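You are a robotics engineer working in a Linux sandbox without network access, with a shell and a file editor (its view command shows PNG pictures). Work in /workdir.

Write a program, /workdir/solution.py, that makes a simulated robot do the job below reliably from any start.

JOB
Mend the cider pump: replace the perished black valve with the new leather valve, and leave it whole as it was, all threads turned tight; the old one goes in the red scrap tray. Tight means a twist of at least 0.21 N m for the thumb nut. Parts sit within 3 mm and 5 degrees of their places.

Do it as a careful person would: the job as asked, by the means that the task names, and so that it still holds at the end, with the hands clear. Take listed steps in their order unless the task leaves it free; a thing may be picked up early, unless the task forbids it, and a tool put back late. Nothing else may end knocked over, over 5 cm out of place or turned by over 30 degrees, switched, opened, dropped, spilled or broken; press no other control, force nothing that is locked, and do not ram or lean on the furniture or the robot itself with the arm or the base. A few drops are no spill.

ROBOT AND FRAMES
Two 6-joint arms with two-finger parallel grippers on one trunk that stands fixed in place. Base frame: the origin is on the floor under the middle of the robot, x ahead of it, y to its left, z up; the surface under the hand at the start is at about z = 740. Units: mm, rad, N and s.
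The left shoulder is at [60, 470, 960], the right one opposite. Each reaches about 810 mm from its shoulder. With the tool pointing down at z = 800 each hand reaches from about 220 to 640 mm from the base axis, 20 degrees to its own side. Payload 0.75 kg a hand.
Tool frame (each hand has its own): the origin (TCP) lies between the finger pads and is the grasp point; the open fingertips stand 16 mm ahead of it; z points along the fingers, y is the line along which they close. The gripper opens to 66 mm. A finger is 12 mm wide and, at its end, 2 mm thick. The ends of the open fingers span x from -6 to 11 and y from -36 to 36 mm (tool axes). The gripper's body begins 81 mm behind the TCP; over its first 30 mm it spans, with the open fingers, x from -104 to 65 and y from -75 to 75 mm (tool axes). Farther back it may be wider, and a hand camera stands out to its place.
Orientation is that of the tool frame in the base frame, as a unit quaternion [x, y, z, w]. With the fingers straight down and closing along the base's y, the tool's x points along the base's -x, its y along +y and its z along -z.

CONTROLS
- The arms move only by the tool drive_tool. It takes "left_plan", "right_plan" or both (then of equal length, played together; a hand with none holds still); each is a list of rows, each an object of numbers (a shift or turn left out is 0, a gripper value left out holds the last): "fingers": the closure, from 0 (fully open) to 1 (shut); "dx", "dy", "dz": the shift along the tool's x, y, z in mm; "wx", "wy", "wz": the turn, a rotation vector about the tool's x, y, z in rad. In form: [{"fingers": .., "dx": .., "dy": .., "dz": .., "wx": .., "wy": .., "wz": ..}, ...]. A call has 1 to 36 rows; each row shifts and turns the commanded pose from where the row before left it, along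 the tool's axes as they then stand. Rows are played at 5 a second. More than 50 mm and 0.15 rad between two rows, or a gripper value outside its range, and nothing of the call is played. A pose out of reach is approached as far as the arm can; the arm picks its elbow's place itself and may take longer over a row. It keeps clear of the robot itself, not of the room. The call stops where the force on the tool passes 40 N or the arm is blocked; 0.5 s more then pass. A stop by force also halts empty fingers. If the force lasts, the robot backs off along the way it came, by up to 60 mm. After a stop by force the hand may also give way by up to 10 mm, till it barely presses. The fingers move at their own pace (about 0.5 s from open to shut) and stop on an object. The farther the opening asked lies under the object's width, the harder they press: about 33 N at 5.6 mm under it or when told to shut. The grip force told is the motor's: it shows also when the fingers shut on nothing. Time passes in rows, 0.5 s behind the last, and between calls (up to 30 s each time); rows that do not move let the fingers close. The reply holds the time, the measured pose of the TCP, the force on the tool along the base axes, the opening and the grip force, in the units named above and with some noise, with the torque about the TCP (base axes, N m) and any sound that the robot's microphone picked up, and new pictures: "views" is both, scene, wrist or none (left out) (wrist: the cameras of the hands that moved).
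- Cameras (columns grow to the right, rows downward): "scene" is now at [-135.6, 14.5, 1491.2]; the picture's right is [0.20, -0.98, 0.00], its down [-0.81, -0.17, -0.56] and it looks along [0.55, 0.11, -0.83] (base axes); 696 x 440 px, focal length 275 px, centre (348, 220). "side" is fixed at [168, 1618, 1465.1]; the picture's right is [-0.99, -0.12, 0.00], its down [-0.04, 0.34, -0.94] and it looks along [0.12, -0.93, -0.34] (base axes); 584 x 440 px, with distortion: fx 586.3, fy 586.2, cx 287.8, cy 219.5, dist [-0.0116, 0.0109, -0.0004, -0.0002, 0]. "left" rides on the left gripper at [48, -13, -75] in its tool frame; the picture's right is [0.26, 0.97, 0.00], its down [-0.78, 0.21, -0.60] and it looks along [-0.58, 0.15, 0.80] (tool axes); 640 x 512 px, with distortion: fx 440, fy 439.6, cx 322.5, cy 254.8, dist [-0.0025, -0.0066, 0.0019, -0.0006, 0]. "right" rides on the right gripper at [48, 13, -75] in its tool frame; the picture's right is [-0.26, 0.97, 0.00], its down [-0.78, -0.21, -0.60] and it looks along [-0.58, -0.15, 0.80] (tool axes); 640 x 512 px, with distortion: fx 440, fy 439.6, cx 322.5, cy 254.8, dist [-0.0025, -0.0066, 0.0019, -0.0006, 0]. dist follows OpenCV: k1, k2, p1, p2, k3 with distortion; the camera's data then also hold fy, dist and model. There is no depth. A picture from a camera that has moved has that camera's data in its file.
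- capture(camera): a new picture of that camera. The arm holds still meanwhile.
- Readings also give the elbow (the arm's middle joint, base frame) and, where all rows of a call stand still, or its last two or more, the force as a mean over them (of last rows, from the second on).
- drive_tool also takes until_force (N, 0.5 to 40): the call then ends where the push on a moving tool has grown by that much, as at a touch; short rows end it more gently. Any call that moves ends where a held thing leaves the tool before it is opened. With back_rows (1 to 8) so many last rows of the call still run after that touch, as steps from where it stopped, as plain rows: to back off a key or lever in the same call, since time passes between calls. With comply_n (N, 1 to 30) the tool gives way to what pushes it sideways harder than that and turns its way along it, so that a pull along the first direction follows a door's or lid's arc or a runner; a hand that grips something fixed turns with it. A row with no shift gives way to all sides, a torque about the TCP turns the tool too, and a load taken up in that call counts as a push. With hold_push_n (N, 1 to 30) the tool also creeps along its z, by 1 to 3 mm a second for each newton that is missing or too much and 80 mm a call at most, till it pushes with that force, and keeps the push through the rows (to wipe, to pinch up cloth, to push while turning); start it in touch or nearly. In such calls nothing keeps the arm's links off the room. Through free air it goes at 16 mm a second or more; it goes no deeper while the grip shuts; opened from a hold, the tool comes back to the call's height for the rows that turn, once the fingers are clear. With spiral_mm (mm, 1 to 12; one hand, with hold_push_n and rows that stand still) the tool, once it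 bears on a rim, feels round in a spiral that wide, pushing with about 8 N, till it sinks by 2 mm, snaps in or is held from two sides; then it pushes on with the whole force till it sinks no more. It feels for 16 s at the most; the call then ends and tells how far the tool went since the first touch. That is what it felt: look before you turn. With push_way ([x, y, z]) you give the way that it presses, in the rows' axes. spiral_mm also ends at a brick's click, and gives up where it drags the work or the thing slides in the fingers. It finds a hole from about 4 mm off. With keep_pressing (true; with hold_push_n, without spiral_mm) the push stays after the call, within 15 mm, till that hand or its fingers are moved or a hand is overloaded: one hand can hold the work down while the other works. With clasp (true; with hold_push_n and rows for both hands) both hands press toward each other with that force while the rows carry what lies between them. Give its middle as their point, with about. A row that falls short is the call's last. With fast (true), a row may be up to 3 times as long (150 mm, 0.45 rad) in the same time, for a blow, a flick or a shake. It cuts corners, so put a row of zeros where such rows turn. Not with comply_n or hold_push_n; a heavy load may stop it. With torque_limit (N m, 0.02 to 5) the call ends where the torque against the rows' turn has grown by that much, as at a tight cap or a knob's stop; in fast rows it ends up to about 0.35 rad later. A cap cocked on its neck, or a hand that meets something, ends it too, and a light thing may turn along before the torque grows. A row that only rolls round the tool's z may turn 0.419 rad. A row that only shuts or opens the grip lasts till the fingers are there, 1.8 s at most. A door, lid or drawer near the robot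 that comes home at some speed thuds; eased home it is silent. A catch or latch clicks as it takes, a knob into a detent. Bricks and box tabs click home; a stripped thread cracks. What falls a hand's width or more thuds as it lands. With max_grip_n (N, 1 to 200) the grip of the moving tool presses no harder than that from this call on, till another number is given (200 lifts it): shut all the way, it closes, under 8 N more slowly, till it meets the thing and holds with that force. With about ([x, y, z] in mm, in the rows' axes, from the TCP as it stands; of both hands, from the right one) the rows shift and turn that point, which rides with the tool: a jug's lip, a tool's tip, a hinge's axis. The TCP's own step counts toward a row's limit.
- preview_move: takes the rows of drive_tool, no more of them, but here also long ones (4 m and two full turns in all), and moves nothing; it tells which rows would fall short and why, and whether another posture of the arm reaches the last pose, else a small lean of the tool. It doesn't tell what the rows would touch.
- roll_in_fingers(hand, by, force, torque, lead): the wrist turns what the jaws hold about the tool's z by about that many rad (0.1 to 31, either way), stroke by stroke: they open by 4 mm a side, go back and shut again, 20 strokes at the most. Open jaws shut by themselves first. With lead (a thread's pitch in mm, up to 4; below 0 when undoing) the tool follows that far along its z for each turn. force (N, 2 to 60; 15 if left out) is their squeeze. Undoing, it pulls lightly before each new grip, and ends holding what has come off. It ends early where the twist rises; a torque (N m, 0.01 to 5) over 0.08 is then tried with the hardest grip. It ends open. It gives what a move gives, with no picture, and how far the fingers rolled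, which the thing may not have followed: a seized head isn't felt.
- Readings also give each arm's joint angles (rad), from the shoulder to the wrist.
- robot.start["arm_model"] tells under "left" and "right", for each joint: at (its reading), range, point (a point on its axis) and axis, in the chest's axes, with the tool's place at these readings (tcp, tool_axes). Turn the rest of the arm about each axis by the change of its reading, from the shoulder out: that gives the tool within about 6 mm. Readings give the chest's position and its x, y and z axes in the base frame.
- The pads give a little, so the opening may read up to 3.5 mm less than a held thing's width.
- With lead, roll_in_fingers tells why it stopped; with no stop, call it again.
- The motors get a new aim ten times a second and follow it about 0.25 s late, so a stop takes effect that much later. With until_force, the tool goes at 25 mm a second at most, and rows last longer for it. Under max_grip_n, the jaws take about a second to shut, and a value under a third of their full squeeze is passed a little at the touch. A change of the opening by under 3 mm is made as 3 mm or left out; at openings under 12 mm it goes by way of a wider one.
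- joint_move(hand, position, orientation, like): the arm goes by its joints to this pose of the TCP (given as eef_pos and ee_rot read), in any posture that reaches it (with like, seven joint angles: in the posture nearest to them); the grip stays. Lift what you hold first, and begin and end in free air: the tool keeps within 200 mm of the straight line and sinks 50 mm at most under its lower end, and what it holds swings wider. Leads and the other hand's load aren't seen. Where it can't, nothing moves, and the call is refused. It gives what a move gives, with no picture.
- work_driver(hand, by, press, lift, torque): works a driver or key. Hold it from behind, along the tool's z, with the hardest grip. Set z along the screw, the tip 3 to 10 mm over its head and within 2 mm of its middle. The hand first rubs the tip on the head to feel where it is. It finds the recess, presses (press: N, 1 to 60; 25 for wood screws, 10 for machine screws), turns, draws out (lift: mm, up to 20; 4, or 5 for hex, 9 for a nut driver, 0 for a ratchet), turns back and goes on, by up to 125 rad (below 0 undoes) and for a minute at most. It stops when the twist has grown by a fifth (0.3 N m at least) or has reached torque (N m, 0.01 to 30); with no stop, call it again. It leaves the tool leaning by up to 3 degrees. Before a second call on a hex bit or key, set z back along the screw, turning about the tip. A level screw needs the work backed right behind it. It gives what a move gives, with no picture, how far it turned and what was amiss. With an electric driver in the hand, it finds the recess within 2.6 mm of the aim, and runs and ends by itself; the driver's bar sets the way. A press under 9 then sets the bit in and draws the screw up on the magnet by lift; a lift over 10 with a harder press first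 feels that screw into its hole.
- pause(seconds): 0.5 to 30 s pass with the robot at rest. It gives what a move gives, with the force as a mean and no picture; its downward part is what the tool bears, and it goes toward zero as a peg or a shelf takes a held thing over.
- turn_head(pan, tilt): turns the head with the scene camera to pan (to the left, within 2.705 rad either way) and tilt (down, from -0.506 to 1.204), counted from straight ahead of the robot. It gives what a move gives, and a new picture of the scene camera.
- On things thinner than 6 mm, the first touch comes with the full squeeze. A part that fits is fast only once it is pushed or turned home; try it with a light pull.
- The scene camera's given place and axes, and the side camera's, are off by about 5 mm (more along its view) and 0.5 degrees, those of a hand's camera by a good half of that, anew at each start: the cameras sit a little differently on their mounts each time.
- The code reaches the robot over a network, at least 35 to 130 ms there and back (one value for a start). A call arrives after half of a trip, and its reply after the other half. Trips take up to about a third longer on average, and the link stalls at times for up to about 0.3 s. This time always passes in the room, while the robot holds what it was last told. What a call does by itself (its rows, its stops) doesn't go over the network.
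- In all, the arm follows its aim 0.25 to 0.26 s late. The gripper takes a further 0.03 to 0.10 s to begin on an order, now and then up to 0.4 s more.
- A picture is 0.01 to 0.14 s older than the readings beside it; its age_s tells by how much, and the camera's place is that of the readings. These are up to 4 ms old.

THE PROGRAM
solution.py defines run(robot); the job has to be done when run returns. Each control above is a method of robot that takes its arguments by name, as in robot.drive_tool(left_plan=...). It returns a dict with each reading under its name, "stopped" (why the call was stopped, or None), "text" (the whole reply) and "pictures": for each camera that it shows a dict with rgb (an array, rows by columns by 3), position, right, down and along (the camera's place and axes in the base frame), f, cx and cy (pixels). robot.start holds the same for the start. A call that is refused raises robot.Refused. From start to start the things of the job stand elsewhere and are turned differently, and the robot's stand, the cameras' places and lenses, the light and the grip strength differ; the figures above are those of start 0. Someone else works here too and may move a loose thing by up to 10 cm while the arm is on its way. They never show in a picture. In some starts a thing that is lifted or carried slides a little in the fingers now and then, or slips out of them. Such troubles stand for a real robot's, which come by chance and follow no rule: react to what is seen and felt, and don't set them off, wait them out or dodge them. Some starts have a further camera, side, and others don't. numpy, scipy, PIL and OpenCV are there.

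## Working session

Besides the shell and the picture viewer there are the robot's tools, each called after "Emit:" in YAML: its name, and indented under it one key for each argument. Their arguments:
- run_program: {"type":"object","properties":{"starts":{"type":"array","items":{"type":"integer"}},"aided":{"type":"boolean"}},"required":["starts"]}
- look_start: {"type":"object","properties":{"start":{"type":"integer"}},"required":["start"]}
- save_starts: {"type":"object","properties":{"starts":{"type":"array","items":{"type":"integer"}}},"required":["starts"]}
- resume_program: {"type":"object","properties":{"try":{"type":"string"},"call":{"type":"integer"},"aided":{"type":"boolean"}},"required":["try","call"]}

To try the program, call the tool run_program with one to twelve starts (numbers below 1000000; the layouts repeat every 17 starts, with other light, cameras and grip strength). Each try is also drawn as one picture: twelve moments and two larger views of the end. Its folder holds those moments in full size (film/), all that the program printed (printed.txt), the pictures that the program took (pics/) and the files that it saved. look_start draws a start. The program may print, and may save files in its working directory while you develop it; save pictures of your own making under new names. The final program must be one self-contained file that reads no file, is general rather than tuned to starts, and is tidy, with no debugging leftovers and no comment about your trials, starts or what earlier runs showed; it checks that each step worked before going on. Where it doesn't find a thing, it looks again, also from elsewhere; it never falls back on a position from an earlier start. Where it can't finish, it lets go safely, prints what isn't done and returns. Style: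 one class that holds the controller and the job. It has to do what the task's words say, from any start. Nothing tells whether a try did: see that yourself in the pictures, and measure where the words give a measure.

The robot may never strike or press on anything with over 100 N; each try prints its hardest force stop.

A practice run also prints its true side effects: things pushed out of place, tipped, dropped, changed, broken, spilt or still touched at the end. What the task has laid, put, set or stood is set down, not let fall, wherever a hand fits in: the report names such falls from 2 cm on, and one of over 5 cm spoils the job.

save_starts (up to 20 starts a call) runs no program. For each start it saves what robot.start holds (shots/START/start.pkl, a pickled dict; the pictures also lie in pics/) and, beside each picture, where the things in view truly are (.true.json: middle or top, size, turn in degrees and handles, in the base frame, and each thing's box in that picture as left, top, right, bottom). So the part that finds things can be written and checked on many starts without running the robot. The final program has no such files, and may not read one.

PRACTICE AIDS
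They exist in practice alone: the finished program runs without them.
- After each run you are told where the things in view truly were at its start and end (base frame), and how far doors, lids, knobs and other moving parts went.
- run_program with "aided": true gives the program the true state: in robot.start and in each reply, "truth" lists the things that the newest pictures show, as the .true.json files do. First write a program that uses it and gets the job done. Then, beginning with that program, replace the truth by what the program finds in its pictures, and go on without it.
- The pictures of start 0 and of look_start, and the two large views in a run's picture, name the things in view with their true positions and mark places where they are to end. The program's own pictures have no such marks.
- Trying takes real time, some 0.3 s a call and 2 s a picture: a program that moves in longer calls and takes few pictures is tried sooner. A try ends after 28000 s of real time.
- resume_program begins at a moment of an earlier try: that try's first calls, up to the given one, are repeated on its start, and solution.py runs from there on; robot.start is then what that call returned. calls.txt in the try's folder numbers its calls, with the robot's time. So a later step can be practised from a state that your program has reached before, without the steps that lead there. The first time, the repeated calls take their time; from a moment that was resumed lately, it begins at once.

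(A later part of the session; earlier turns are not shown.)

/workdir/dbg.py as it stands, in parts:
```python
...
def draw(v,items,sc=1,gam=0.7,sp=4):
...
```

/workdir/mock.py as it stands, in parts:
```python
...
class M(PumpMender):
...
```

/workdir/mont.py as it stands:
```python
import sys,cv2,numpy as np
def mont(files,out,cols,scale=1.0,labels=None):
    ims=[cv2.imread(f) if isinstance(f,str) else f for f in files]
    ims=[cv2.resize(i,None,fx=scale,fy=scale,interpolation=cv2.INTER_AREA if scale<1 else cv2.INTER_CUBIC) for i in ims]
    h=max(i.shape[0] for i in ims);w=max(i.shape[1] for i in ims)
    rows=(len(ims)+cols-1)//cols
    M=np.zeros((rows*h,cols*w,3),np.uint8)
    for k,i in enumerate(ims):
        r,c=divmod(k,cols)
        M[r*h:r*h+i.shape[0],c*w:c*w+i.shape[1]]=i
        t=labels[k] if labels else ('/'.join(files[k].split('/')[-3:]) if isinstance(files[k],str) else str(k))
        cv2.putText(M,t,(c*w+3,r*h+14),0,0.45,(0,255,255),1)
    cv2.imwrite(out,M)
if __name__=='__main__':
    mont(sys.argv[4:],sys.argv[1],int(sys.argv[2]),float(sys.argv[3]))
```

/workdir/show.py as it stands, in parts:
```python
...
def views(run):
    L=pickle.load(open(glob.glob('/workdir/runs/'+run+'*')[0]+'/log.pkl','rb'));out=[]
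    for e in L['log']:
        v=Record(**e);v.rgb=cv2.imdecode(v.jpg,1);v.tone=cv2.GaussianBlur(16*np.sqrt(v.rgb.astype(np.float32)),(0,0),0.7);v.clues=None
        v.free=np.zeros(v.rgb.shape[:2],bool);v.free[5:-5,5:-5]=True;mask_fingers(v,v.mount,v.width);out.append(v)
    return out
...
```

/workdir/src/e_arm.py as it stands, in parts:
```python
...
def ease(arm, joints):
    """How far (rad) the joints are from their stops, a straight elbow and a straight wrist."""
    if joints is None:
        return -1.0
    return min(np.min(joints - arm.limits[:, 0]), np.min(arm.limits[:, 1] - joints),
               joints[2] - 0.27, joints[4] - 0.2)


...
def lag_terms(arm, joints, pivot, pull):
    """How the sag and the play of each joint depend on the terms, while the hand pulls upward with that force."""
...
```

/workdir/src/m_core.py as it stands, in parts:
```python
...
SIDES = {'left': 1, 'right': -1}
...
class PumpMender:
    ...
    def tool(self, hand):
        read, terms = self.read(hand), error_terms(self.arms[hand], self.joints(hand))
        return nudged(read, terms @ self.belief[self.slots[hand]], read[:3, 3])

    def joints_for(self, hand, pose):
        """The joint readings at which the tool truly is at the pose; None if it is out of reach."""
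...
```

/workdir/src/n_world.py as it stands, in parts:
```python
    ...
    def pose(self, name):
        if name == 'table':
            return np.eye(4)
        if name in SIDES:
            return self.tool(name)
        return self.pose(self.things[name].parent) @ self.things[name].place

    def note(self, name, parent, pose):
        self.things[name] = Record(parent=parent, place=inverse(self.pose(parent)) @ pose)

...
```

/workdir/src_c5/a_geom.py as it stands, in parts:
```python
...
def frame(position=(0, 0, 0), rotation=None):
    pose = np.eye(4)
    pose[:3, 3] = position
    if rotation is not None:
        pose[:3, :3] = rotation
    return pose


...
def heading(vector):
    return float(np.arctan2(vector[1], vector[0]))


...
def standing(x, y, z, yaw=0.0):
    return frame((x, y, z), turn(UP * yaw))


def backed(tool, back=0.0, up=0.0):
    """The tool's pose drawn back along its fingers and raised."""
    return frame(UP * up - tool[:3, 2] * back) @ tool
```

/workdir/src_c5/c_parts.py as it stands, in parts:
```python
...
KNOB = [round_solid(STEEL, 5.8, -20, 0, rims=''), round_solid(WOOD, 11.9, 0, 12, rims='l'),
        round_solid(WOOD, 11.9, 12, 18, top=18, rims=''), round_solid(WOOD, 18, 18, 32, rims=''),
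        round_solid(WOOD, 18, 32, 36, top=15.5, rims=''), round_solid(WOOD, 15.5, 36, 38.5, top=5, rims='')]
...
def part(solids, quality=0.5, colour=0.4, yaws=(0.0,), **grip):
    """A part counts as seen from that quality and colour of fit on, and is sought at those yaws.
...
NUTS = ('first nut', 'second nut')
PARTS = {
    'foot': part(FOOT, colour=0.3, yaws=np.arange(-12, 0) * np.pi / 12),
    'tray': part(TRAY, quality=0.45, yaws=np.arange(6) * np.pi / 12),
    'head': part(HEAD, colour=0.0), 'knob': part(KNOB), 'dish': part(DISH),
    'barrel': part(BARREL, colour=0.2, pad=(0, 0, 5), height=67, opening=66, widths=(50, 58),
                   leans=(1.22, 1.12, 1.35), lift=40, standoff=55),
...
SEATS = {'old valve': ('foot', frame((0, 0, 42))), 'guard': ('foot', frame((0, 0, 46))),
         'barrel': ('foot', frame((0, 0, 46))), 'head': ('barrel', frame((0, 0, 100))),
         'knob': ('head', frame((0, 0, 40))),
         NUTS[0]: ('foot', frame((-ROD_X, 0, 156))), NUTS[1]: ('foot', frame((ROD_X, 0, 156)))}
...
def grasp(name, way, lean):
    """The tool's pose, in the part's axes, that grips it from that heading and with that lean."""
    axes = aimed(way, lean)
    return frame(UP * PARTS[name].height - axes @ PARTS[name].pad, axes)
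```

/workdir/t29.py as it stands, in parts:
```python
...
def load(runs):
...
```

```bash
cd /workdir; cat dev.py mock.py mk.sh rep.py show.py trk.py
```

```text
import pickle,time,traceback
np.set_printoptions(suppress=True,linewidth=200,precision=1)
TRUE={'foot':'cider pump foot','barrel':'copper barrel','head':'pump head','guard':'valve guard','old valve':'perished black valve','new valve':'new leather valve','tray':'red scrap tray'}
class Counted:
    def __init__(s,r,n=0): s.r=r;s.n=n;s.start=r.start;s.Refused=r.Refused;s.truth=None
    def __getattr__(s,k):
        def call(**a):
            out=getattr(s.r,k)(**a);s.n+=1
            if k=='capture': s.truth=out.get('truth')
            for l in out['text'].split('\n'):
                if 'sound' in l.lower() or 'hear' in l.lower(): print('  #%d SOUND'%s.n,l[:150])
            if out.get('stopped'): print('  #%d STOP'%s.n,out['stopped'][:130])
            return out
        return call
class Dev(PumpMender):
    STATE=('motors','belief','doubt','mounts','things','arms')
    def __init__(s,robot):
        s.log=[];s.calls=[];s.marks={};s.first=0
        if RESUME:
            L=pickle.load(open('/workdir/runs/%s/log.pkl'%RESUME[0],'rb'));n,st=L['marks'][RESUME[1]]
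            s.robot=Counted(robot,n);s.now=st.pop('now');s.__dict__.update(pickle.loads(st['p']));s.first=RESUME[1];s.slots=st['slots'];s.marks={k:v for k,v in L['marks'].items() if k<RESUME[1]}
            assert abs(robot.start['time']-s.now['time'])<3,'not the resumed moment'
            for m in s.motors.values():
                if not hasattr(m,'pivot'): m.pivot=np.array([280.,0,1090]);m.lag=LAG_MEAN;m.doubt=np.diag(LAG_SPREAD**2)
        else: super().__init__(Counted(robot))
    def p(s,*a): print('  #%d t%.0f'%(s.robot.n,s.now['time']),*a)
    def drive(s,h,rows,**o):
        r=super().drive(h,rows,**o);m=s.motors[h]
        s.calls.append(dict(n=s.robot.n,h=h,aim=m.aim.copy(),q=s.joints(h),lag=m.lag.copy(),pivot=m.pivot,F=np.array(s.now[h+'_contact_force']),M=np.array(s.now[h+'_wrist_torque']),w=s.width(h),stop=r,tool=s.tool(h),rows=len(rows),fing='fingers' in rows[0] or 'dx' not in rows[0],held=s.group(h)[1:2]))
        return r
    def view(s,h):
        v=super().view(h);v.i=len(s.log)
        s.log.append(dict(h=h,tag='#%d'%s.robot.n,jpg=cv2.imencode('.jpg',v.rgb,[1,95])[1],pose=v.pose,focal=v.focal,centre=v.centre,mount=s.mounts[h],width=s.width(h),tool=s.tool(h),truth=s.robot.truth,world={n:s.pose(n) for n in s.things},fits=[]))
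        return v
    def match(s,view,name,guesses,spread,reach,alone=False):
        global fit
        old=fit;got=[]
        def spy(*a): got.append(old(*a));return got[-1]
        fit=spy
        try: r=super().match(view,name,guesses,spread,reach,alone)
        finally: fit=old
        if got:
            b=r or max(got,key=lambda f:f.quality+f.colour/2)
            s.log[view.i]['fits'].append((name,alone,b.pose,view.pose,r is not None,b.quality,b.colour,b.count))
            s.p('v%d %s %s q%.2f c%.2f n%d'%(view.i,name,'ok' if r else 'BAD',b.quality,b.colour,b.count),'d',b.pose[:3,3]-guesses[0][:3,3] if len(guesses)==1 else b.pose[:3,3],'tilt %.1f'%np.degrees(np.arccos(min(1,b.pose[2,2]))),s.err(name,b.pose) if name!='foot' else '')
        return r
    def err(s,name,pose):
        T=[o for o in s.robot.truth or [] if 'centre' in o and o['name']==TRUE.get(name,'thumb nut')]
        if not T: return ''
        o=min(T,key=lambda o:np.linalg.norm(pose[:2,3]-o['centre'][:2]));c=apply(pose,(0,-17.5*(name=='head'),o['size'][2]/2-(name=='head')))
        F=[o for o in s.robot.truth if 'centre' in o and o['name']==TRUE['foot']]
        off=np.r_[s.pose('foot')[:2,3]-F[0]['centre'][:2],0] if F else 0
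        return 'err %s true %s yaw %.0f tilt %.0f'%(c-o['centre']-off,o['centre'],o['yaw'],o['tilt'])
    def slide(s,h,goal,point,end,force=2.):
        n=s.robot.n;r=super().slide(h,goal,point,end,force);s.p('slide to %.0f x%d: %.1f aside'%(end,s.robot.n-n,r),np.degrees(gap(s.tool(h),goal,point)[3:]),gap(s.tool(h),goal,point)[:2],'F',s.now[h+'_contact_force']);return r
    def settle(s,h,goal,within,point=(0,0,0),tries=8):
        n=s.robot.n;super().settle(h,goal,within,point,tries);g=gap(s.tool(h),goal,point);s.p('settle x%d'%(s.robot.n-n),g[:3],np.degrees(g[3:]))
    def clamp(s,h,n):
        try: super().clamp(h,n)
        finally: s.p('clamp',h,n,s.width(h),s.now[h+'_gripper_force'])
    def comes_away(s,h):
        z=s.tool(h)[2,3];r=super().comes_away(h);s.p('pull',r,'%.1f'%(s.tool(h)[2,3]-z),s.width(h));return r
    def wring(s,n,k): c=s.robot.n;r=super().wring(n,k);s.p('wring %.2f x%d'%(r,s.robot.n-c),s.width(k.hand));return r
    def recover(s,n): s.p('RECOVER',n);super().recover(n)
    def turning(s,n,hands,arcs):
        b=super().turning(n,hands,arcs)
        if b: s.p('turning',arcs,b.hand,'span %.1f lean %.2f'%(b.span,b.lean))
        return b
    def take(s,n,g): s.p('take',n,g.hand,'lean %.2f merit %.2f to'%(np.arccos(min(1,-g.hold[2,2])),g.merit),g.target[:3,3]);super().take(n,g)
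    def follow(s,h,g):
        t=s.now['time'];super().follow(h,g);s.p('went',h,g[:3,3],'off',s.tool(h)[:3,3]-g[:3,3],'%.0fs'%(s.now['time']-t))
    def steps(s): return super().steps()[s.first:LAST]
    def persist(s,step,*a):
        k=s.first;s.first+=1;s.p('=== STEP',k,a[0])
        s.marks[k]=(s.robot.n,dict(p=pickle.dumps({n:getattr(s,n) for n in s.STATE}),slots=s.slots,now={n:v for n,v in s.now.items() if n!='pictures'}))
        super().persist(step,*a)
def run(robot):
    import sys,os,io,contextlib
    d=Dev(robot);buf=io.StringIO()
    try:
        with contextlib.redirect_stdout(buf):
            try: d.mend()
            except Exception: print(traceback.format_exc())
    finally:
        t=buf.getvalue();open('dev.txt','w').write(t);pickle.dump(dict(log=d.log,marks=d.marks,calls=d.calls,arms=d.arms),open('log.pkl','wb'))
        print('t%.0f'%d.now['time'],' | '.join([l.strip()[:110] for l in t.split('\n') if any(k in l for k in ('RECOVER','Stopped','SOUND','Error','could not'))][:8]),'| steps done:',t.count('Done:'))
import pickle,json,glob,sys,time
exec(''.join(open(f).read() for f in sorted(glob.glob('/workdir/src/[a-y]_*.py'))))
np.set_printoptions(suppress=True,linewidth=200,precision=2)
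def truth(i):
    S=pickle.load(open(f'/workdir/shots/{i%17}/start.pkl','rb'));T={}
    for f in glob.glob(f'/workdir/shots/{i%17}/pics/*.true.json'):
        for o in json.load(open(f))['things']:
            if 'centre' in o: T[o['name']]=o
    def P(n,z,d): o=T.get(n,d);return standing(o['centre'][0],o['centre'][1],z,np.radians(o['yaw']))
    W={'foot':P('cider pump foot',740,0),'new valve':P('new leather valve',744,dict(centre=(450,380),yaw=0)),'tray':P('red scrap tray',740,dict(centre=(520,-300),yaw=0))}
    if i>=17:
        r=np.random.default_rng(i)
        while 1:
            f=(r.uniform(310,465),r.uniform(-100,120));v=(r.uniform(400,505),r.uniform(200,490));t=(r.uniform(430,590),r.uniform(-380,-100))
            if np.hypot(*np.subtract(f,v))>215 and np.hypot(*np.subtract(f,t))>215: break
        W={'foot':standing(*f,740,r.uniform(-2.3,-.75)),'new valve':standing(*v,744),'tray':standing(*t,740,r.uniform(-.3,.3))}
    return S,W
class Fake:
    class Refused(Exception): pass
    def __init__(s,S): s.start=S;s.now=dict(S);s.now['stopped']=None;s.t=0;s.cmd={};s.q={};s.grip=24
    def drive_tool(s,**k):
        h='left' if 'left_plan' in k else 'right';rows=k[h+'_plan'];assert 1<=len(rows)<=36;s.t+=.65+.2*len(rows);arm=s.m.arms[h]
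        if h not in s.cmd: s.cmd[h]=s.m.read(h);s.q[h]=s.m.joints(h)
        for r in rows:
            d=[r.get(a,0) for a in ('dx','dy','dz','wx','wy','wz')];s.cmd[h]=s.cmd[h]@frame(d[:3],turn(d[3:]))
            a=solve(arm,s.cmd[h]);assert a is not None and a[2]>.2,'short %s'%a
            sag,play=lag_terms(arm,s.q[h],s.m.motors[h].pivot,BARREL_WEIGHT*(s.m.holder('barrel')==h));a=a-sag@LAG_MEAN;play=play@LAG_MEAN;s.q[h]=np.clip(s.q[h],a-play,a+play)
            if 'fingers' in r: s.now[h+'_width']=max(66*(1-r['fingers']),s.grip if r['fingers']==1 else 0);s.t+=.3
        T=forward(arm,s.q[h])[0];s.now[h+'_eef_pos']=T[:3,3];s.now[h+'_ee_rot']=Rotation.from_matrix(T[:3,:3]).as_quat();s.now[h+'_joint angles']=np.insert(s.q[h],2,0)
        return dict(s.now)
class M(PumpMender):
    def __init__(s,i):
        S,s.W=truth(i);r=Fake(S);r.m=s;super().__init__(r);s.out=[];s.views=0
    def calibrate_cameras(s):
        for h in SIDES: s.mounts[h]=inverse(s.read(h))@camera_pose(s.now['pictures'][h])
    def view(s,h): s.views+=1;return Record(pose=s.tool(h)@s.mounts[h],focal=np.array([440,440.]),centre=np.array([320,256.]))
    def discover(s,v,n):
        p=project(v,s.W[n][:3,3])
        if not(40<p[0]<600 and 30<p[1]<400): return False
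        s.note(n,'table',s.W[n]);return True
    def sight(s,h,n,view=None): s.views+=view is None
    def check_hold(s,*a): pass
    def check_head(s,*a,**k): return 0
    def clamp(s,h,n): s.robot.grip=np.mean(PARTS[n].widths);super().clamp(h,n)
    def slide(s,h,g,p,end,force=2):
        r=super().slide(h,g,p,max(0,end),force)
        if abs(r-max(0,end))>2: s.out.append('slide!%.0f/%.0f'%(r,end))
        return r
    def comes_away(s,h): return s.holder(NUTS[0]) is None and s.holder(NUTS[1]) is None
    def twist(s,n,k,a,**o): s.robot.grip=26;super().twist(n,k,a,**o);return bool(o) and s.things[n].place[2,3]<=156
    def wring(s,n,k): super().wring(n,k);return .45
    def strokes_for(s,n,rolls=True):
        b=super().strokes_for(n,rolls)
        if len(s.out)<2 or not rolls: s.out.append('%s%s %.1f/%.2f'%('arc' if b.arcs else 'rol',b.hand[0],b.span,b.lean))
        return b
    def take(s,n,g):
        s.out.append('%s:%s%.1f m%.1f q3=%.1f'%(n[:3],g.hand[0],np.arccos(min(1,-g.hold[2,2])),g.merit,s.joints_for(g.hand,s.pose(n)@g.hold)[2]))
        super().take(n,g)
    def release(s,n,p,pl):
        if p=='table': s.out.append('>(%d,%d)'%tuple(pl[:2,3]))
        super().release(n,p,pl)
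    def recover(s,n): s.out.append('RECOVER %s'%n);super().recover(n)
    def route(s,h,g):
        try: return super().route(h,g)
        except RuntimeError:
            pts,sc=s.outside(h),s.scene(s.group(h))
            print('NOWAY',h,[(T[:3,3],s.joints_for(h,T),round(room(s.arms[h],s.joints(h),T,pts,sc),1)) for T in (s.tool(h),g)],s.group(h));raise
    def travel(s,h,g):
        if V: print('travel',h,g[:3,3],'way %.2f lean %.2f'%(heading(g[:3,1])-1.57,np.arccos(-g[2,2])),s.joints_for(h,g),flush=True)
        super().travel(h,g)
V=0
if __name__=='__main__':
    import traceback
    V='v' in sys.argv
    for i in [int(a) for a in sys.argv[1:] if a!='v']:
        m=M(i);t=time.time()
        try:
            for st in m.steps(): m.persist(*st[1:])
            m.let_go();r='OK'
        except Exception as e:
            r='FAIL %s: %r'%(st[0],e)
            if V or not isinstance(e,RuntimeError): traceback.print_exc()
        print(i,m.W['foot'][:2,3].round(),round(np.degrees(heading(m.W['foot'][:3,0]))),r,'sim %.0f cpu %.0f views %d'%(m.robot.t,time.time()-t,m.views),' '.join(m.out),flush=True)
#!/bin/sh
# mk.sh: final program; mk.sh dev [LAST [RUN STEP]]: with the logging subclass, stopping before step LAST, resuming at STEP of RUN
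cd /workdir
if [ "$1" = dev ]; then
 cat src/[a-y]_*.py dev.py > solution.py
 echo "LAST=${2:-None}" >> solution.py
 if [ -n "$3" ]; then echo "RESUME=('$3',$4)" >> solution.py; grep "STEP $4 " runs/$3/dev.txt; else echo "RESUME=None" >> solution.py; fi
else cat src/[a-z]_*.py > solution.py; fi
python3 -m py_compile solution.py
def rep(f,a,b):
    f='/workdir/src/'+[n for n in __import__('os').listdir('/workdir/src') if n.startswith(f+'_')][0] if len(f)==1 else f
    s=open(f).read();assert a in s,(f,a);open(f,'w').write(s.replace(a,b))
# show.py RUN cols scale [idx...] : logged views with the fitted outlines
from dbg import *
def views(run):
    L=pickle.load(open(glob.glob('/workdir/runs/'+run+'*')[0]+'/log.pkl','rb'));out=[]
    for e in L['log']:
        v=Record(**e);v.rgb=cv2.imdecode(v.jpg,1);v.tone=cv2.GaussianBlur(16*np.sqrt(v.rgb.astype(np.float32)),(0,0),0.7);v.clues=None
        v.free=np.zeros(v.rgb.shape[:2],bool);v.free[5:-5,5:-5]=True;mask_fingers(v,v.mount,v.width);out.append(v)
    return out
def marked(v,sc=1):
    if not v.fits: return draw(v,[],sc)
    v.pose=v.fits[-1][3]
    return draw(v,[(PARTS[n].solids,v.pose@inverse(vp)@p) for n,al,p,vp,*_ in v.fits],sc,sp=7)
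if __name__=='__main__':
    V=views(sys.argv[1]);idx=[int(a) for a in sys.argv[4:]] or range(len(V))
    mont([marked(V[i]) for i in idx],'v/m1.png',int(sys.argv[2]),float(sys.argv[3]),[f'{i} {V[i].h} {V[i].tag}' for i in idx])
# trk.py RUN [names]: where things truly were at each view, changes only
import pickle,glob,sys
for d in sorted(glob.glob('/workdir/runs/'+sys.argv[1]+'*')):
  L=pickle.load(open(d+'/log.pkl','rb'));print(d[14:],'marks',{k:v[0] for k,v in L['marks'].items()})
  for nm in sys.argv[2:] or ['foot']:
    last=None;out=[]
    for i,e in enumerate(L['log']):
        T=[o for o in e['truth'] or [] if nm in o['name'] and 'centre' in o]
        if not T: continue
        c=[tuple(round(a) for a in (*o['centre'],o['yaw'],o['tilt'])) for o in T]
        if last is None or len(c)!=len(last) or max(abs(a-b) for p,q in zip(c,last) for a,b in zip(p,q))>1: out.append('v%d%s %s'%(i,e['tag'],' '.join(str(p).replace(' ','') for p in c)));last=c
    print('  ',nm,' | '.join(out))
```

```bash
cd /workdir; python3 -c "
import json,glob
T={}
for f in glob.glob('shots/0/pics/*.true.json'):
    for o in json.load(open(f))['things']:
        T[o['name']+str(o.get('centre'))]=o
for o in T.values(): print({k:v for k,v in o.items() if k!='box'})
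"; ls runs | tail -30; ls v; cat dbg.py t25.py t26.py
```

```text
{'name': 'cider pump foot', 'centre': [391.0, 52.0, 822.0], 'size': [220.0, 150.0, 163.0], 'yaw': -109.0, 'tilt': 0, 'foot_top_z': [740.0, 903.0]}
{'name': 'new leather valve', 'centre': [450.0, 390.0, 753.0], 'size': [54.0, 54.0, 18.0], 'yaw': -90.0, 'tilt': 0, 'foot_top_z': [744.0, 762.0]}
{'name': 'copper barrel', 'centre': [391.0, 52.0, 836.0], 'size': [56.0, 56.0, 100.0], 'yaw': -109.0, 'tilt': 0, 'foot_top_z': [786.0, 886.0]}
{'name': 'pump plunger', 'centre': [391.0, 52.0, 875.0], 'size': [47.0, 47.0, 125.0], 'yaw': -109.0, 'tilt': 0, 'foot_top_z': [813.0, 938.0]}
{'name': 'pump head', 'centre': [374.0, 58.0, 899.0], 'size': [140.0, 94.0, 27.0], 'yaw': -109.0, 'tilt': 0, 'foot_top_z': [885.0, 912.0]}
{'name': 'thumb nut', 'centre': [410.0, 107.0, 905.0], 'size': [28.0, 28.0, 18.0], 'yaw': -109.0, 'tilt': 0, 'foot_top_z': [896.0, 914.0]}
{'name': 'thumb nut', 'centre': [372.0, -3.0, 905.0], 'size': [28.0, 28.0, 18.0], 'yaw': -109.0, 'tilt': 0, 'foot_top_z': [896.0, 914.0]}
{'name': 'plunger grip', 'centre': [391.0, 52.0, 946.0], 'size': [36.0, 36.0, 39.0], 'yaw': -109.0, 'tilt': 0, 'foot_top_z': [926.0, 965.0]}
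{'name': 'red scrap tray', 'top': [457.0, -178.0, 744.0], 'size': [120.0, 120.0], 'yaw': -85.0}
{'name': 'red scrap tray', 'centre': [457.0, -178.0, 752.0], 'size': [130.0, 130.0, 25.0], 'yaw': -85.0, 'tilt': 0, 'foot_top_z': [740.0, 765.0]}
016_start5
016_start9
017_start9
018_start9
019_start9
020_start9
021_start9
022_start9
023_start9
024_start9
025_start9
026_start9
027_start9
028_start9
029_start0
029_start5
029_start9
030_start0
030_start1
030_start13
030_start3
030_start8
030_start9
031_start9
032_start9
033_start9
034_start9
035_start0
036_start9
037_start0
a.png
a.txt
b.txt
m1.png
m2.png
import pickle,json,glob,sys,os,time
for _f in sorted(glob.glob('/workdir/src/[a-l]_*.py')): exec(open(_f).read())
from mont import mont
np.set_printoptions(suppress=True,linewidth=200,precision=2)
def readpose(r,h): return frame(r[h+'_eef_pos'],Rotation.from_quat(r[h+'_ee_rot']).as_matrix())
def draw(v,items,sc=1,gam=0.7,sp=4):
    im=cv2.resize((255*(v.rgb[...,::-1]/255.)**gam).astype(np.uint8),None,fx=sc,fy=sc,interpolation=cv2.INTER_CUBIC)
    fr=cv2.resize(v.free.astype(np.uint8),None,fx=sc,fy=sc,interpolation=cv2.INTER_NEAREST)==0
    im[...,0][fr]=np.minimum(im[...,0][fr].astype(int)+50,255)
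    for k,(S,M) in enumerate(items):
        P,T=visible_outline(v,S,M,[it for j,it in enumerate(items) if j!=k],sp)
        for p in (project(v,apply(M,P))+0.5)*sc-0.5: cv2.circle(im,tuple(int(c*16) for c in p),12,[(255,0,255),(0,255,0),(255,255,0),(0,0,255)][k%4],-1,cv2.LINE_AA,4)
    return im
from show import *
V=views(sys.argv[1])
ims=[]
for i in map(int,sys.argv[2:]):
    v=V[i];im=draw(v,[],2,0.6)[:560]
    ims.append(im[::-1,::-1].copy())
mont(ims,'v/m1.png',1,1.0,['']*len(ims))
from dbg import *
sys.modules['__main__'].Record=Record
L=pickle.load(open(glob.glob('runs/'+sys.argv[1]+'*')[0]+'/log.pkl','rb'))
a,b=int(sys.argv[2]),int(sys.argv[3]);q0=None
for c in L['calls']:
    if not a<=c['n']<=b: continue
    if q0 is None: q0=c['q'];print(q0)
    print(c['n'],c['h'][0],'dq',((c['q']-q0)*1000).round(0),'e',((c['aim']-c['q'])*1000).round(0),'F',c['F'].round(0),'M',c['M'].round(2),'z%.1f w%.1f'%(c['tool'][2,3],c['w']),'S' if c['stop'] else '')
```

```bash
cd /workdir; ls runs/037*; ls runs/037*/film; cat runs/037*/dev.txt | head -80
```

```text
calls.txt
dev.txt
film
film.png
log.pkl
pics
printed.txt
solution.py
00_560s.png
01_591s.png
02_623s.png
03_623s.png
04_657s.png
05_692s.png
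06_728s.png
07_767s.png
08_808s.png
09_808s.png
10_854s.png
11_862s.png
  #338 t560 === STEP 3 barrel
  #338 t560 take barrel left lean 1.22 merit 0.87 to [285. 280. 740.]
  #341 t569 went left [338.4  70.9 873.6] off [ 0.3 -0.   1.9] 5s
  #342 t569 v0 foot ok q0.84 c0.75 n543 d [-4.1  2.5  1.3] tilt 0.5 
  #343 t571 settle x0 [ 0.4  1.4 -0.5] [ 0.1 -0.  -0.1]
  #344 t571 v1 foot ok q0.86 c0.71 n602 d [-0.8 -0.2 -0.3] tilt 0.2 
  #349 t578 settle x4 [-0.4 -0.7  0.9] [ 0.1 -0.3 -0. ]
  #351 t580 clamp left barrel 54.8 32.8
  #371 t601 slide to 31 x20: 22.6 aside [-1.3 -0.  -0.2] [-0.9 -0.3] F [1.6, -9.3, -27.3]
  #381 t612 slide to -5 x10: 7.1 aside [0.1 0.2 0.2] [-2.   1.5] F [1.0, -5.1, -1.9]
  #385 t616 v2 foot ok q0.62 c0.63 n573 d [-0.8  0.6  7.4] tilt 0.1 
  #385 t616 RECOVER None
  #385 t616 take barrel left lean 1.22 merit 0.89 to [285. 280. 740.]
  #387 t621 went left [335.7  74.5 873.6] off [-0.6 -0.2  1.2] 1s
  #388 t621 v3 foot ok q0.65 c0.70 n537 d [ 4.1 -1.5  1.4] tilt 1.6 
  #389 t623 settle x0 [ 0.1 -0.6 -0. ] [-0.3  0.   0.4]
  #390 t623 v4 foot ok q0.57 c0.63 n618 d [-0.1  0.7  1.3] tilt 0.6 
  #392 t626 settle x1 [-0.1  0.8 -1. ] [-0.1  0.1  0.6]
  #394 t628 clamp left barrel 52.5 33.0
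  #400 t635 slide to 31 x6: 4.7 aside [-1.   0.3 -0.3] [-1.9 -0.4] F [6.4, -14.0, -26.6]
  #404 t639 slide to -5 x4: 2.8 aside [-1.1  0.8  0.3] [-2.6  1.3] F [0.2, 2.5, 4.6]
  #408 t643 v5 foot ok q0.65 c0.72 n561 d [7.7 1.4 0.3] tilt 4.1 
  #408 t643 RECOVER None
  #408 t643 take barrel left lean 1.22 merit 0.92 to [285. 280. 740.]
  #410 t648 went left [339.5  72.7 873.6] off [-0.2  0.5  0. ] 1s
  #411 t648 v6 foot ok q0.66 c0.73 n562 d [ 6.2  1.5 -0.4] tilt 3.2 
  #412 t650 settle x0 [-0.2 -0.8 -0.3] [ 0.1 -0.1 -0.2]
  #413 t650 v7 foot ok q0.59 c0.70 n636 d [2.8 1.6 0.8] tilt 1.6 
  #416 t654 settle x2 [ 0.1 -0.4 -0.1] [ 0.3 -0.5  0. ]
  #418 t656 clamp left barrel 52.9 32.8
  #422 t661 slide to 31 x4: 3.0 aside [-0.6  0.5  0.3] [-2.2 -0.2] F [4.4, -13.7, -25.9]
  #426 t665 slide to -5 x4: 0.6 aside [-0.3  0.6  0.6] [-3.4  1.1] F [0.1, -3.8, 0.5]
  #430 t669 v8 foot ok q0.55 c0.71 n602 d [2.8 1.6 0.4] tilt 1.7 
  #430 t669 RECOVER None
  #430 t669 take barrel left lean 1.22 merit 0.96 to [285. 280. 740.]
  #432 t673 went left [344.   71.8 873.6] off [ 0.2 -0.4  0.4] 1s
  #433 t673 v9 foot ok q0.56 c0.77 n551 d [ 1.5  0.2 -0.8] tilt 0.7 
  #434 t675 settle x0 [ 0.6 -0.1  0.2] [ 0.1 -0.  -0.2]
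  #435 t675 v10 foot ok q0.52 c0.68 n632 d [-0.1  1.3  1.8] tilt 0.2 
  #437 t678 settle x1 [ 0.3  0.4 -1. ] [-0.2 -0.1  0.5]
  #439 t681 clamp left barrel 52.2 32.4
  #478 t723 slide to 31 x39: 25.9 aside [-1.2  0.4  0.1] [-0.7 -0.1] F [3.2, -8.1, -25.2]
  #487 t732 slide to -5 x9: 0.1 aside [-0.3  0.5  0.2] [-1.8  0.7] F [-5.8, 9.2, 7.4]
  #491 t736 v11 foot ok q0.55 c0.69 n597 d [ 3.3  1.1 -0.3] tilt 1.9 
  #491 t736 RECOVER None
  #491 t736 take barrel left lean 1.22 merit 0.98 to [285. 280. 740.]
  #493 t741 went left [345.2  72.4 873.6] off [ 0.3  0.  -0.1] 2s
  #494 t741 v12 foot ok q0.56 c0.77 n552 d [ 1.1  0.  -1.6] tilt 0.5 
  #495 t743 settle x0 [ 0.2 -0.1  0.7] [-0.1 -0.   0. ]
  #496 t743 v13 foot ok q0.51 c0.68 n647 d [0.3 1.6 1.7] tilt 0.8 
  #505 t754 settle x8 [1.6 1.1 0.1] [-0.  -0.7  0.5]
  #507 t756 clamp left barrel 52.2 33.0
  #515 t765 slide to 31 x8: 5.2 aside [-0.9  0.3 -0.6] [-0.5 -0.5] F [-3.2, -2.0, -25.8]
  #520 t770 slide to -5 x5: 1.1 aside [-0.1  1.  -0.7] [-1.2  0.1] F [-8.9, 9.7, 6.9]
  #524 t774 v14 foot ok q0.52 c0.74 n595 d [ 0.2 -0.4  0.8] tilt 0.2 
  #524 t774 RECOVER None
  #524 t774 take barrel left lean 1.22 merit 0.99 to [285. 280. 740.]
  #526 t779 went left [347.7  77.2 873.6] off [3.5 0.7 0.8] 2s
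  #527 t779 v15 foot ok q0.53 c0.75 n553 d [ 6.6  1.  -1.2] tilt 3.0 
  #531 t784 settle x3 [-0.3 -0.3  0.7] [-0.1 -0.1 -0.1]
  #532 t784 v16 foot BAD q0.50 c0.69 n638 d [1.6 0.9 2.1] tilt 1.1 
  #532 t784 v16 foot BAD q0.50 c0.69 n638 d [1.6 0.9 2.1] tilt 1.1 
  #532 t784 RECOVER foot
  #533 t788 went left [ 203.8   97.  1091.7] off [-0.   0.9 -0.4] 4s
  #534 t788 v17 foot ok q0.64 c0.75 n691 d [379.8  79.7 726.5] tilt 2.3 
  #535 t796 went left [ 258.6  100.7 1021.4] off [ 0.6 -1.  -0.2] 8s
  #536 t796 v18 foot ok q0.69 c0.67 n874 d [ -0.6  -3.6 -10.9] tilt 1.2 
  #536 t796 take barrel left lean 1.22 merit 0.99 to [285. 280. 740.]
  #538 t803 went left [339.6  81.3 873.6] off [0.2 0.7 1.3] 3s
  #539 t803 v19 foot ok q0.53 c0.80 n558 d [ 7.4 -9.3 -0. ] tilt 4.0 
  #540 t805 settle x0 [-0.7  0.1 -0.1] [-0.  -0.   0.1]
  #541 t805 v20 foot ok q0.55 c0.70 n600 d [-1.2  3.3 -0.9] tilt 1.7 
  #543 t808 settle x1 [ 1.1  0.2 -0.1] [-0.3 -0.3  0.2]
  #545 t811 clamp left barrel 54.4 33.2
  #556 t822 slide to 31 x11: 15.0 aside [-1.3  0.9 -0. ] [ 1.7 -0.1] F [0.6, -7.1, -25.7]
  #564 t831 slide to -5 x8: 4.3 aside [-0.3  1.1 -0.7] [-0.   2.2] F [-3.8, 4.0, 1.1]
  #568 t836 v21 foot BAD q0.43 c0.66 n534 d [-0.6  1.8 -1.5] tilt 0.5 
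  #568 t836 v21 foot BAD q0.43 c0.66 n534 d [-0.6  1.8 -1.5] tilt 0.5 
  #568 t836 RECOVER foot
  #569 t840 went left [ 191.6  102.5 1091.7] off [ 0.1 -0.4 -0.2] 4s
```

View /workdir/runs/037_start0/film.png

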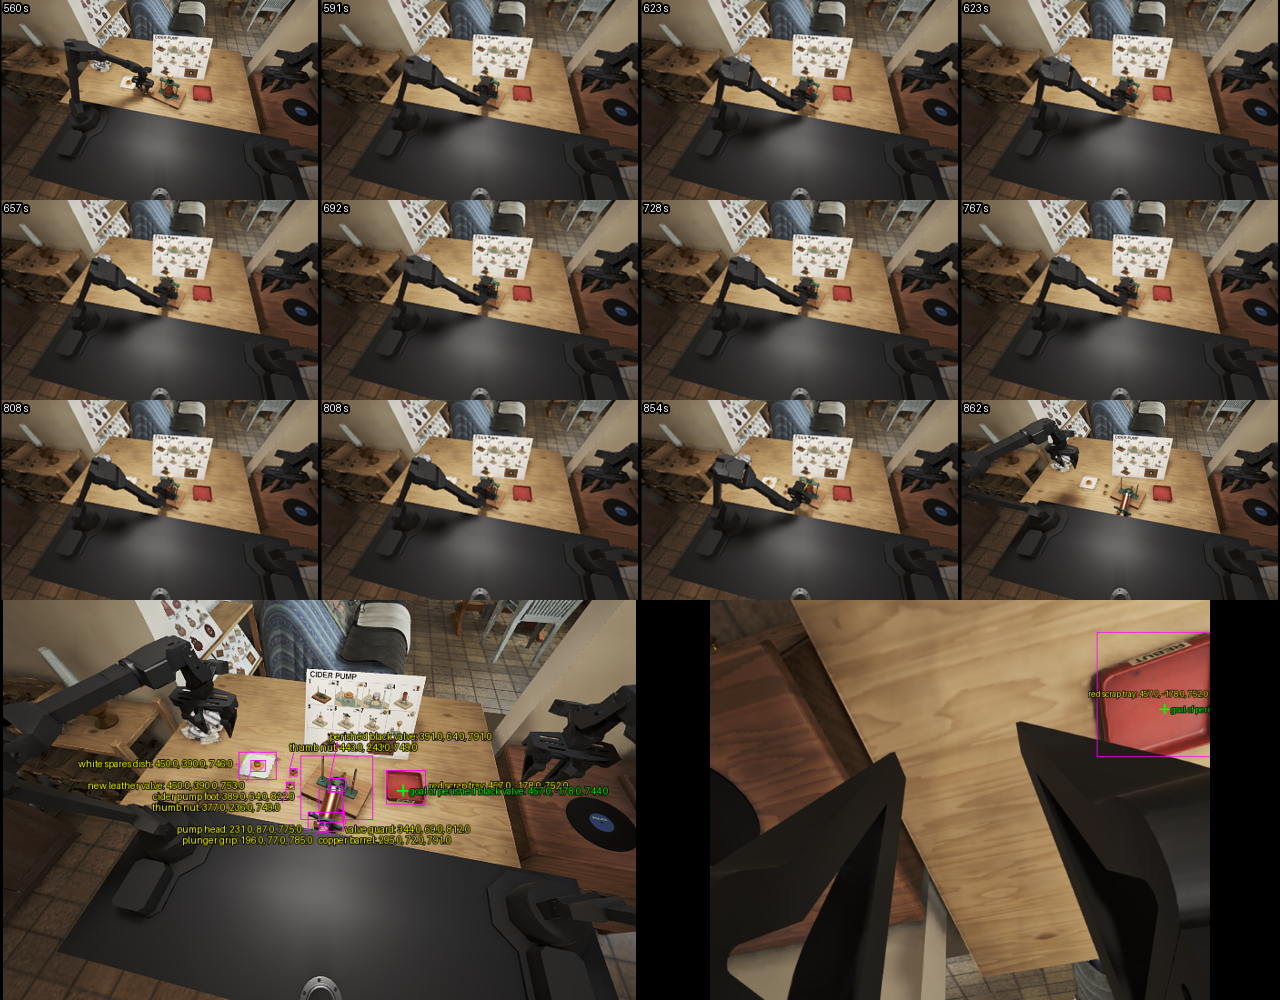

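View /workdir/start0/pics/000_scene.png

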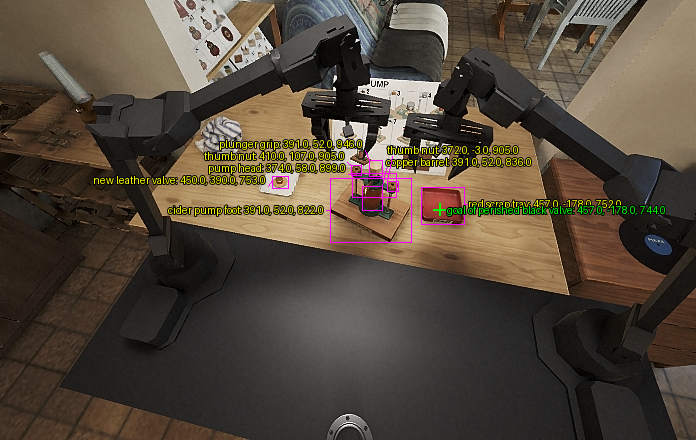

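```bash
cd /workdir; cat > t31.py <<'E'
from show import *
V=views('037')
for v in V: print(v.tag,v.h,v.tool[:3,3].round(),end=' | ')
mont([draw(V[i],[],1,0.7)[::-1,::-1].copy() for i in (0,2,17,18)],'v/m1.png',2,1.0,['']*4)
E
python3 t31.py; ls pics | head; ls runs/00[1-6]*/pics | head -60
```

```text
#342 left [339.  71. 876.] | #344 left [357.  68. 867.] | #385 left [354.  70. 880.] | #388 left [335.  74. 875.] | #390 left [356.  71. 866.] | #408 left [354.  73. 873.] | #411 left [339.  73. 874.] | #413 left [361.  70. 866.] | #430 left [357.  69. 871.] | #433 left [344.  71. 874.] | #435 left [364.  68. 866.] | #491 left [357.  70. 870.] | #494 left [345.  72. 874.] | #496 left [365.  68. 865.] | #524 left [362.  73. 870.] | #527 left [351.  78. 874.] | #532 left [368.  71. 865.] | #534 left [ 204.   98. 1091.] | #536 left [ 259.  100. 1021.] | #539 left [340.  82. 875.] | #541 left [360.  71. 866.] | #568 left [346.  72. 874.] | #570 left [ 192.  102. 1091.] | #572 left [ 251.   99. 1021.] | #575 left [343.  82. 875.] | #577 left [365.  73. 866.] | runs/002_start0/pics:
000_left.json
000_left.png
000_right.json
000_right.png
000_scene.json
000_scene.png
000_side.json
000_side.png
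033_left.json
033_left.png
035_left.json
035_left.png
036_left.json
036_left.png
037_left.json
037_left.png
040_left.json
040_left.png
041_left.json
041_left.png
042_left.json
042_left.png
043_left.json
043_left.png
046_left.json
046_left.png
047_left.json
047_left.png

runs/003_start0/pics:
000_left.json
000_left.png
000_right.json
000_right.png
000_scene.json
000_scene.png
000_side.json
000_side.png
002_right.json
002_right.png
003_right.json
003_right.png
005_right.json
005_right.png
006_right.json
006_right.png
007_right.json
007_right.png
011_right.json
011_right.png
012_right.json
012_right.png
014_right.json
014_right.png
015_right.json
015_right.png
016_right.json
016_right.png
019_right.json
```

View /workdir/v/m1.png

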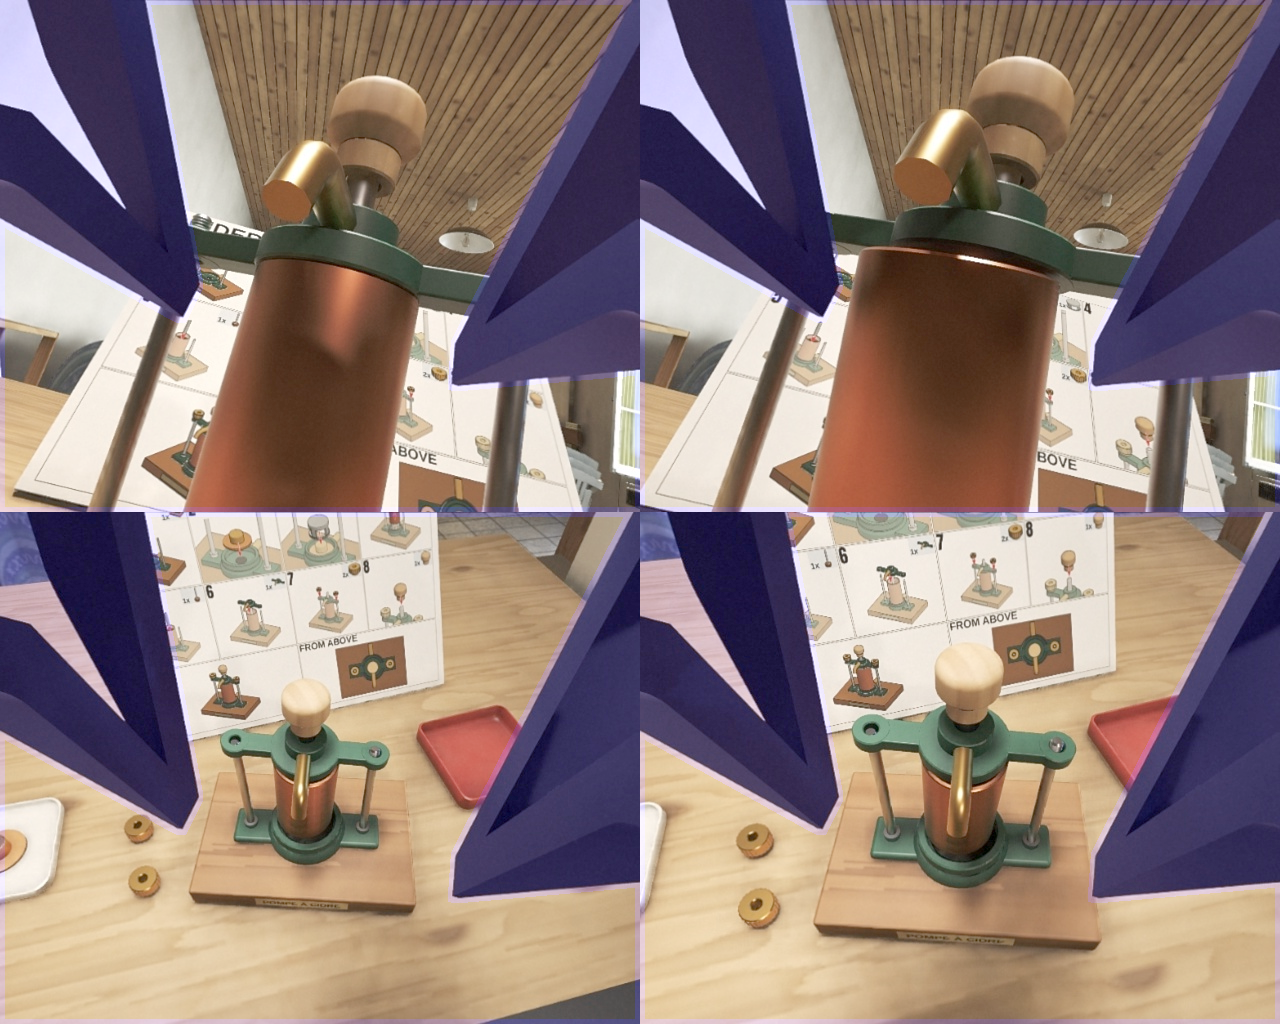

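```bash
cd /workdir; cat > t32.py <<'E'
from mock import *
m=M(0)
for h in SIDES: print(h,m.arms[h].limits.T)
PARTS['knob']=part(KNOB,pad=(0,0,5),height=25,opening=54,widths=(30,40),leans=(0.6,),lift=95,standoff=45)
def W(h,q):
    sag,_=lag_terms(m.arms[h],q,np.zeros(3),1.0);return sag[1,13],sag[1,19]
for i in (0,1,3,16):
  m=M(i);m.note('foot','table',m.W['foot'])
  for n,(p,pl) in SEATS.items():
    if n not in NUTS: m.things[n]=Record(parent=p,place=pl.copy())
  for h in SIDES:
    rad=heading(m.pose('knob')[:3,3]-m.arms[h].shoulder)
    for flip in (0,1):
      for lean in (0,.3,.6,.9,1.2,1.5):
        out=[]
        for dw in (-1.2,-.8,-.4,0,.4,.8,1.2):
            T=frame(m.pose('knob')[:3,3])@grasp('knob',rad+dw,lean)@standing(0,0,0,np.pi*flip)
            qs=[m.joints_for(h,backed(T,up=u)) for u in (0,50,110)]
            e=min(ease(m.arms[h],q) for q in qs)
            out.append('%5.2f/%.1f'%(e,max(W(h,q)[0]+6*W(h,q)[1]/1.3 for q in qs)) if e>0 else '    -    ')
        if any('/' in o for o in out) and (i==0 or not flip): print(i,h,flip,lean,*out)
E
OMP_NUM_THREADS=1 python3 t32.py
```

```text
left [[-3.05 -1.82  0.03 -3.05 -1.83 -3.05]
 [ 3.05  1.22  3.11  3.05  2.2   3.05]]
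right [[-3.05 -1.82  0.03 -3.05 -1.83 -3.05]
 [ 3.05  1.22  3.11  3.05  2.2   3.05]]
0 left 0 0.3  0.33/-10.0  0.56/-9.7  0.69/-9.5  0.73/-9.4  0.69/-9.5  0.56/-9.7  0.33/-10.0
0 left 0 0.6  0.59/-9.8  0.79/-9.2  0.51/-8.7  0.39/-8.6  0.51/-8.7  0.79/-9.2  0.59/-9.8
0 left 0 0.9  0.64/-9.6  0.70/-8.7  0.27/-8.2     -      0.27/-8.2  0.70/-8.7  0.64/-9.6
0 left 0 1.2  0.57/-9.5  0.78/-8.5  0.36/-7.9     -      0.36/-7.9  0.78/-8.5  0.57/-9.5
0 left 0 1.5  0.46/-9.6  0.65/-8.6  0.33/-7.9     -      0.33/-7.9  0.65/-8.6  0.46/-9.6
0 left 1 0.3  0.33/-10.0  0.57/-9.7  0.36/-9.5     -      0.36/-9.5  0.57/-9.7  0.33/-10.0
0 left 1 0.6  0.59/-9.8  0.79/-9.1  0.51/-8.7     -      0.51/-8.7  0.79/-9.1  0.59/-9.8
0 left 1 0.9  0.64/-9.6  0.70/-8.7  0.27/-8.2     -      0.27/-8.2  0.70/-8.7  0.64/-9.6
0 left 1 1.2  0.57/-9.5  0.78/-8.5  0.36/-7.9     -      0.36/-7.9  0.78/-8.5  0.57/-9.5
0 left 1 1.5  0.46/-9.6  0.66/-8.6  0.59/-7.9     -      0.59/-7.9  0.66/-8.6  0.46/-9.6
0 right 0 0.6     -         -      0.51/-10.7  0.56/-10.6  0.51/-10.7     -         -    
0 right 0 0.9     -      0.56/-10.7  0.33/-10.1  0.04/-9.9  0.33/-10.1  0.56/-10.7     -    
0 right 0 1.2  0.11/-11.4  0.54/-10.4  0.32/-9.8     -      0.32/-9.8  0.54/-10.4  0.11/-11.4
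0 right 0 1.5  0.17/-11.4  0.46/-10.4  0.47/-9.7     -      0.47/-9.7  0.46/-10.4  0.16/-11.4
0 right 1 0.6     -         -      0.42/-10.7     -      0.42/-10.7     -         -    
0 right 1 0.9     -      0.56/-10.7  0.33/-10.1     -      0.33/-10.1  0.56/-10.7     -    
0 right 1 1.2  0.11/-11.4  0.54/-10.4  0.32/-9.8     -      0.32/-9.8  0.54/-10.4  0.11/-11.4
0 right 1 1.5  0.16/-11.4  0.46/-10.4  0.49/-9.7     -      0.49/-9.7  0.46/-10.4  0.17/-11.4
1 left 0 0.3     -         -      0.17/-10.5  0.27/-10.5  0.17/-10.5     -         -    
1 left 0 0.6     -      0.59/-10.2  0.59/-9.8  0.47/-9.6  0.59/-9.8  0.59/-10.2     -    
1 left 0 0.9  0.42/-10.6  0.70/-9.8  0.29/-9.2     -      0.29/-9.2  0.70/-9.8  0.42/-10.6
1 left 0 1.2  0.42/-10.5  0.66/-9.5  0.34/-8.9     -      0.34/-8.9  0.66/-9.5  0.42/-10.5
1 left 0 1.5  0.33/-10.5  0.56/-9.5  0.39/-8.9     -      0.40/-8.9  0.56/-9.5  0.33/-10.5
1 right 0 0.9     -         -      0.40/-11.1  0.14/-10.9  0.40/-11.1     -         -    
1 right 0 1.2     -      0.39/-11.4  0.31/-10.7     -      0.31/-10.7  0.39/-11.4     -    
1 right 0 1.5     -      0.32/-11.3  0.43/-10.7     -      0.43/-10.7  0.32/-11.3     -    
3 left 0 0.6     -         -      0.18/-11.3  0.37/-11.1  0.18/-11.3     -         -    
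3 left 0 0.9     -      0.41/-11.2  0.36/-10.6  0.09/-10.4  0.36/-10.6  0.41/-11.2     -    
3 left 0 1.2     -      0.47/-10.9  0.32/-10.3     -      0.32/-10.3  0.47/-10.9     -    
3 left 0 1.5     -      0.39/-10.9  0.46/-10.2     -      0.46/-10.2  0.39/-10.9     -    
3 right 0 0.3  0.43/-9.8  0.63/-9.5  0.74/-9.3  0.78/-9.2  0.74/-9.3  0.63/-9.5  0.43/-9.8
3 right 0 0.6  0.61/-9.6  0.78/-9.0  0.50/-8.6  0.38/-8.4  0.50/-8.6  0.78/-9.0  0.61/-9.6
3 right 0 0.9  0.66/-9.4  0.70/-8.6  0.27/-8.0     -      0.27/-8.0  0.70/-8.6  0.66/-9.4
3 right 0 1.2  0.59/-9.3  0.80/-8.4  0.36/-7.7     -      0.36/-7.7  0.80/-8.4  0.59/-9.3
3 right 0 1.5  0.48/-9.4  0.63/-8.4  0.32/-7.7     -      0.32/-7.7  0.63/-8.4  0.48/-9.4
16 left 0 0  0.44/-8.9  0.44/-8.9  0.44/-8.9  0.44/-8.9  0.44/-8.9  0.44/-8.9  0.44/-8.9
16 left 0 0.3  0.59/-8.6  0.74/-8.3  0.80/-8.1  0.76/-8.0  0.80/-8.1  0.74/-8.3  0.59/-8.6
16 left 0 0.6  0.70/-8.3  0.72/-7.7  0.45/-7.3  0.31/-7.2  0.45/-7.3  0.72/-7.7  0.70/-8.3
16 left 0 0.9  0.73/-8.2  0.69/-7.4  0.27/-6.8     -      0.27/-6.8  0.69/-7.4  0.73/-8.2
16 left 0 1.2  0.70/-8.2  0.82/-7.2  0.40/-6.5     -      0.40/-6.5  0.82/-7.2  0.70/-8.2
16 left 0 1.5  0.59/-8.3  0.53/-7.3  0.26/-6.6     -      0.26/-6.5  0.53/-7.3  0.59/-8.3
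16 right 0 0.6     -      0.44/-10.6  0.62/-10.2  0.50/-10.0  0.62/-10.2  0.44/-10.6     -    
16 right 0 0.9  0.17/-11.0  0.65/-10.1  0.31/-9.6     -      0.31/-9.6  0.65/-10.1  0.18/-11.0
16 right 0 1.2  0.36/-10.9  0.62/-9.9  0.34/-9.2     -      0.34/-9.2  0.62/-9.9  0.36/-10.9
16 right 0 1.5  0.27/-10.8  0.52/-9.9  0.42/-9.2     -      0.42/-9.2  0.52/-9.9  0.27/-10.8
```

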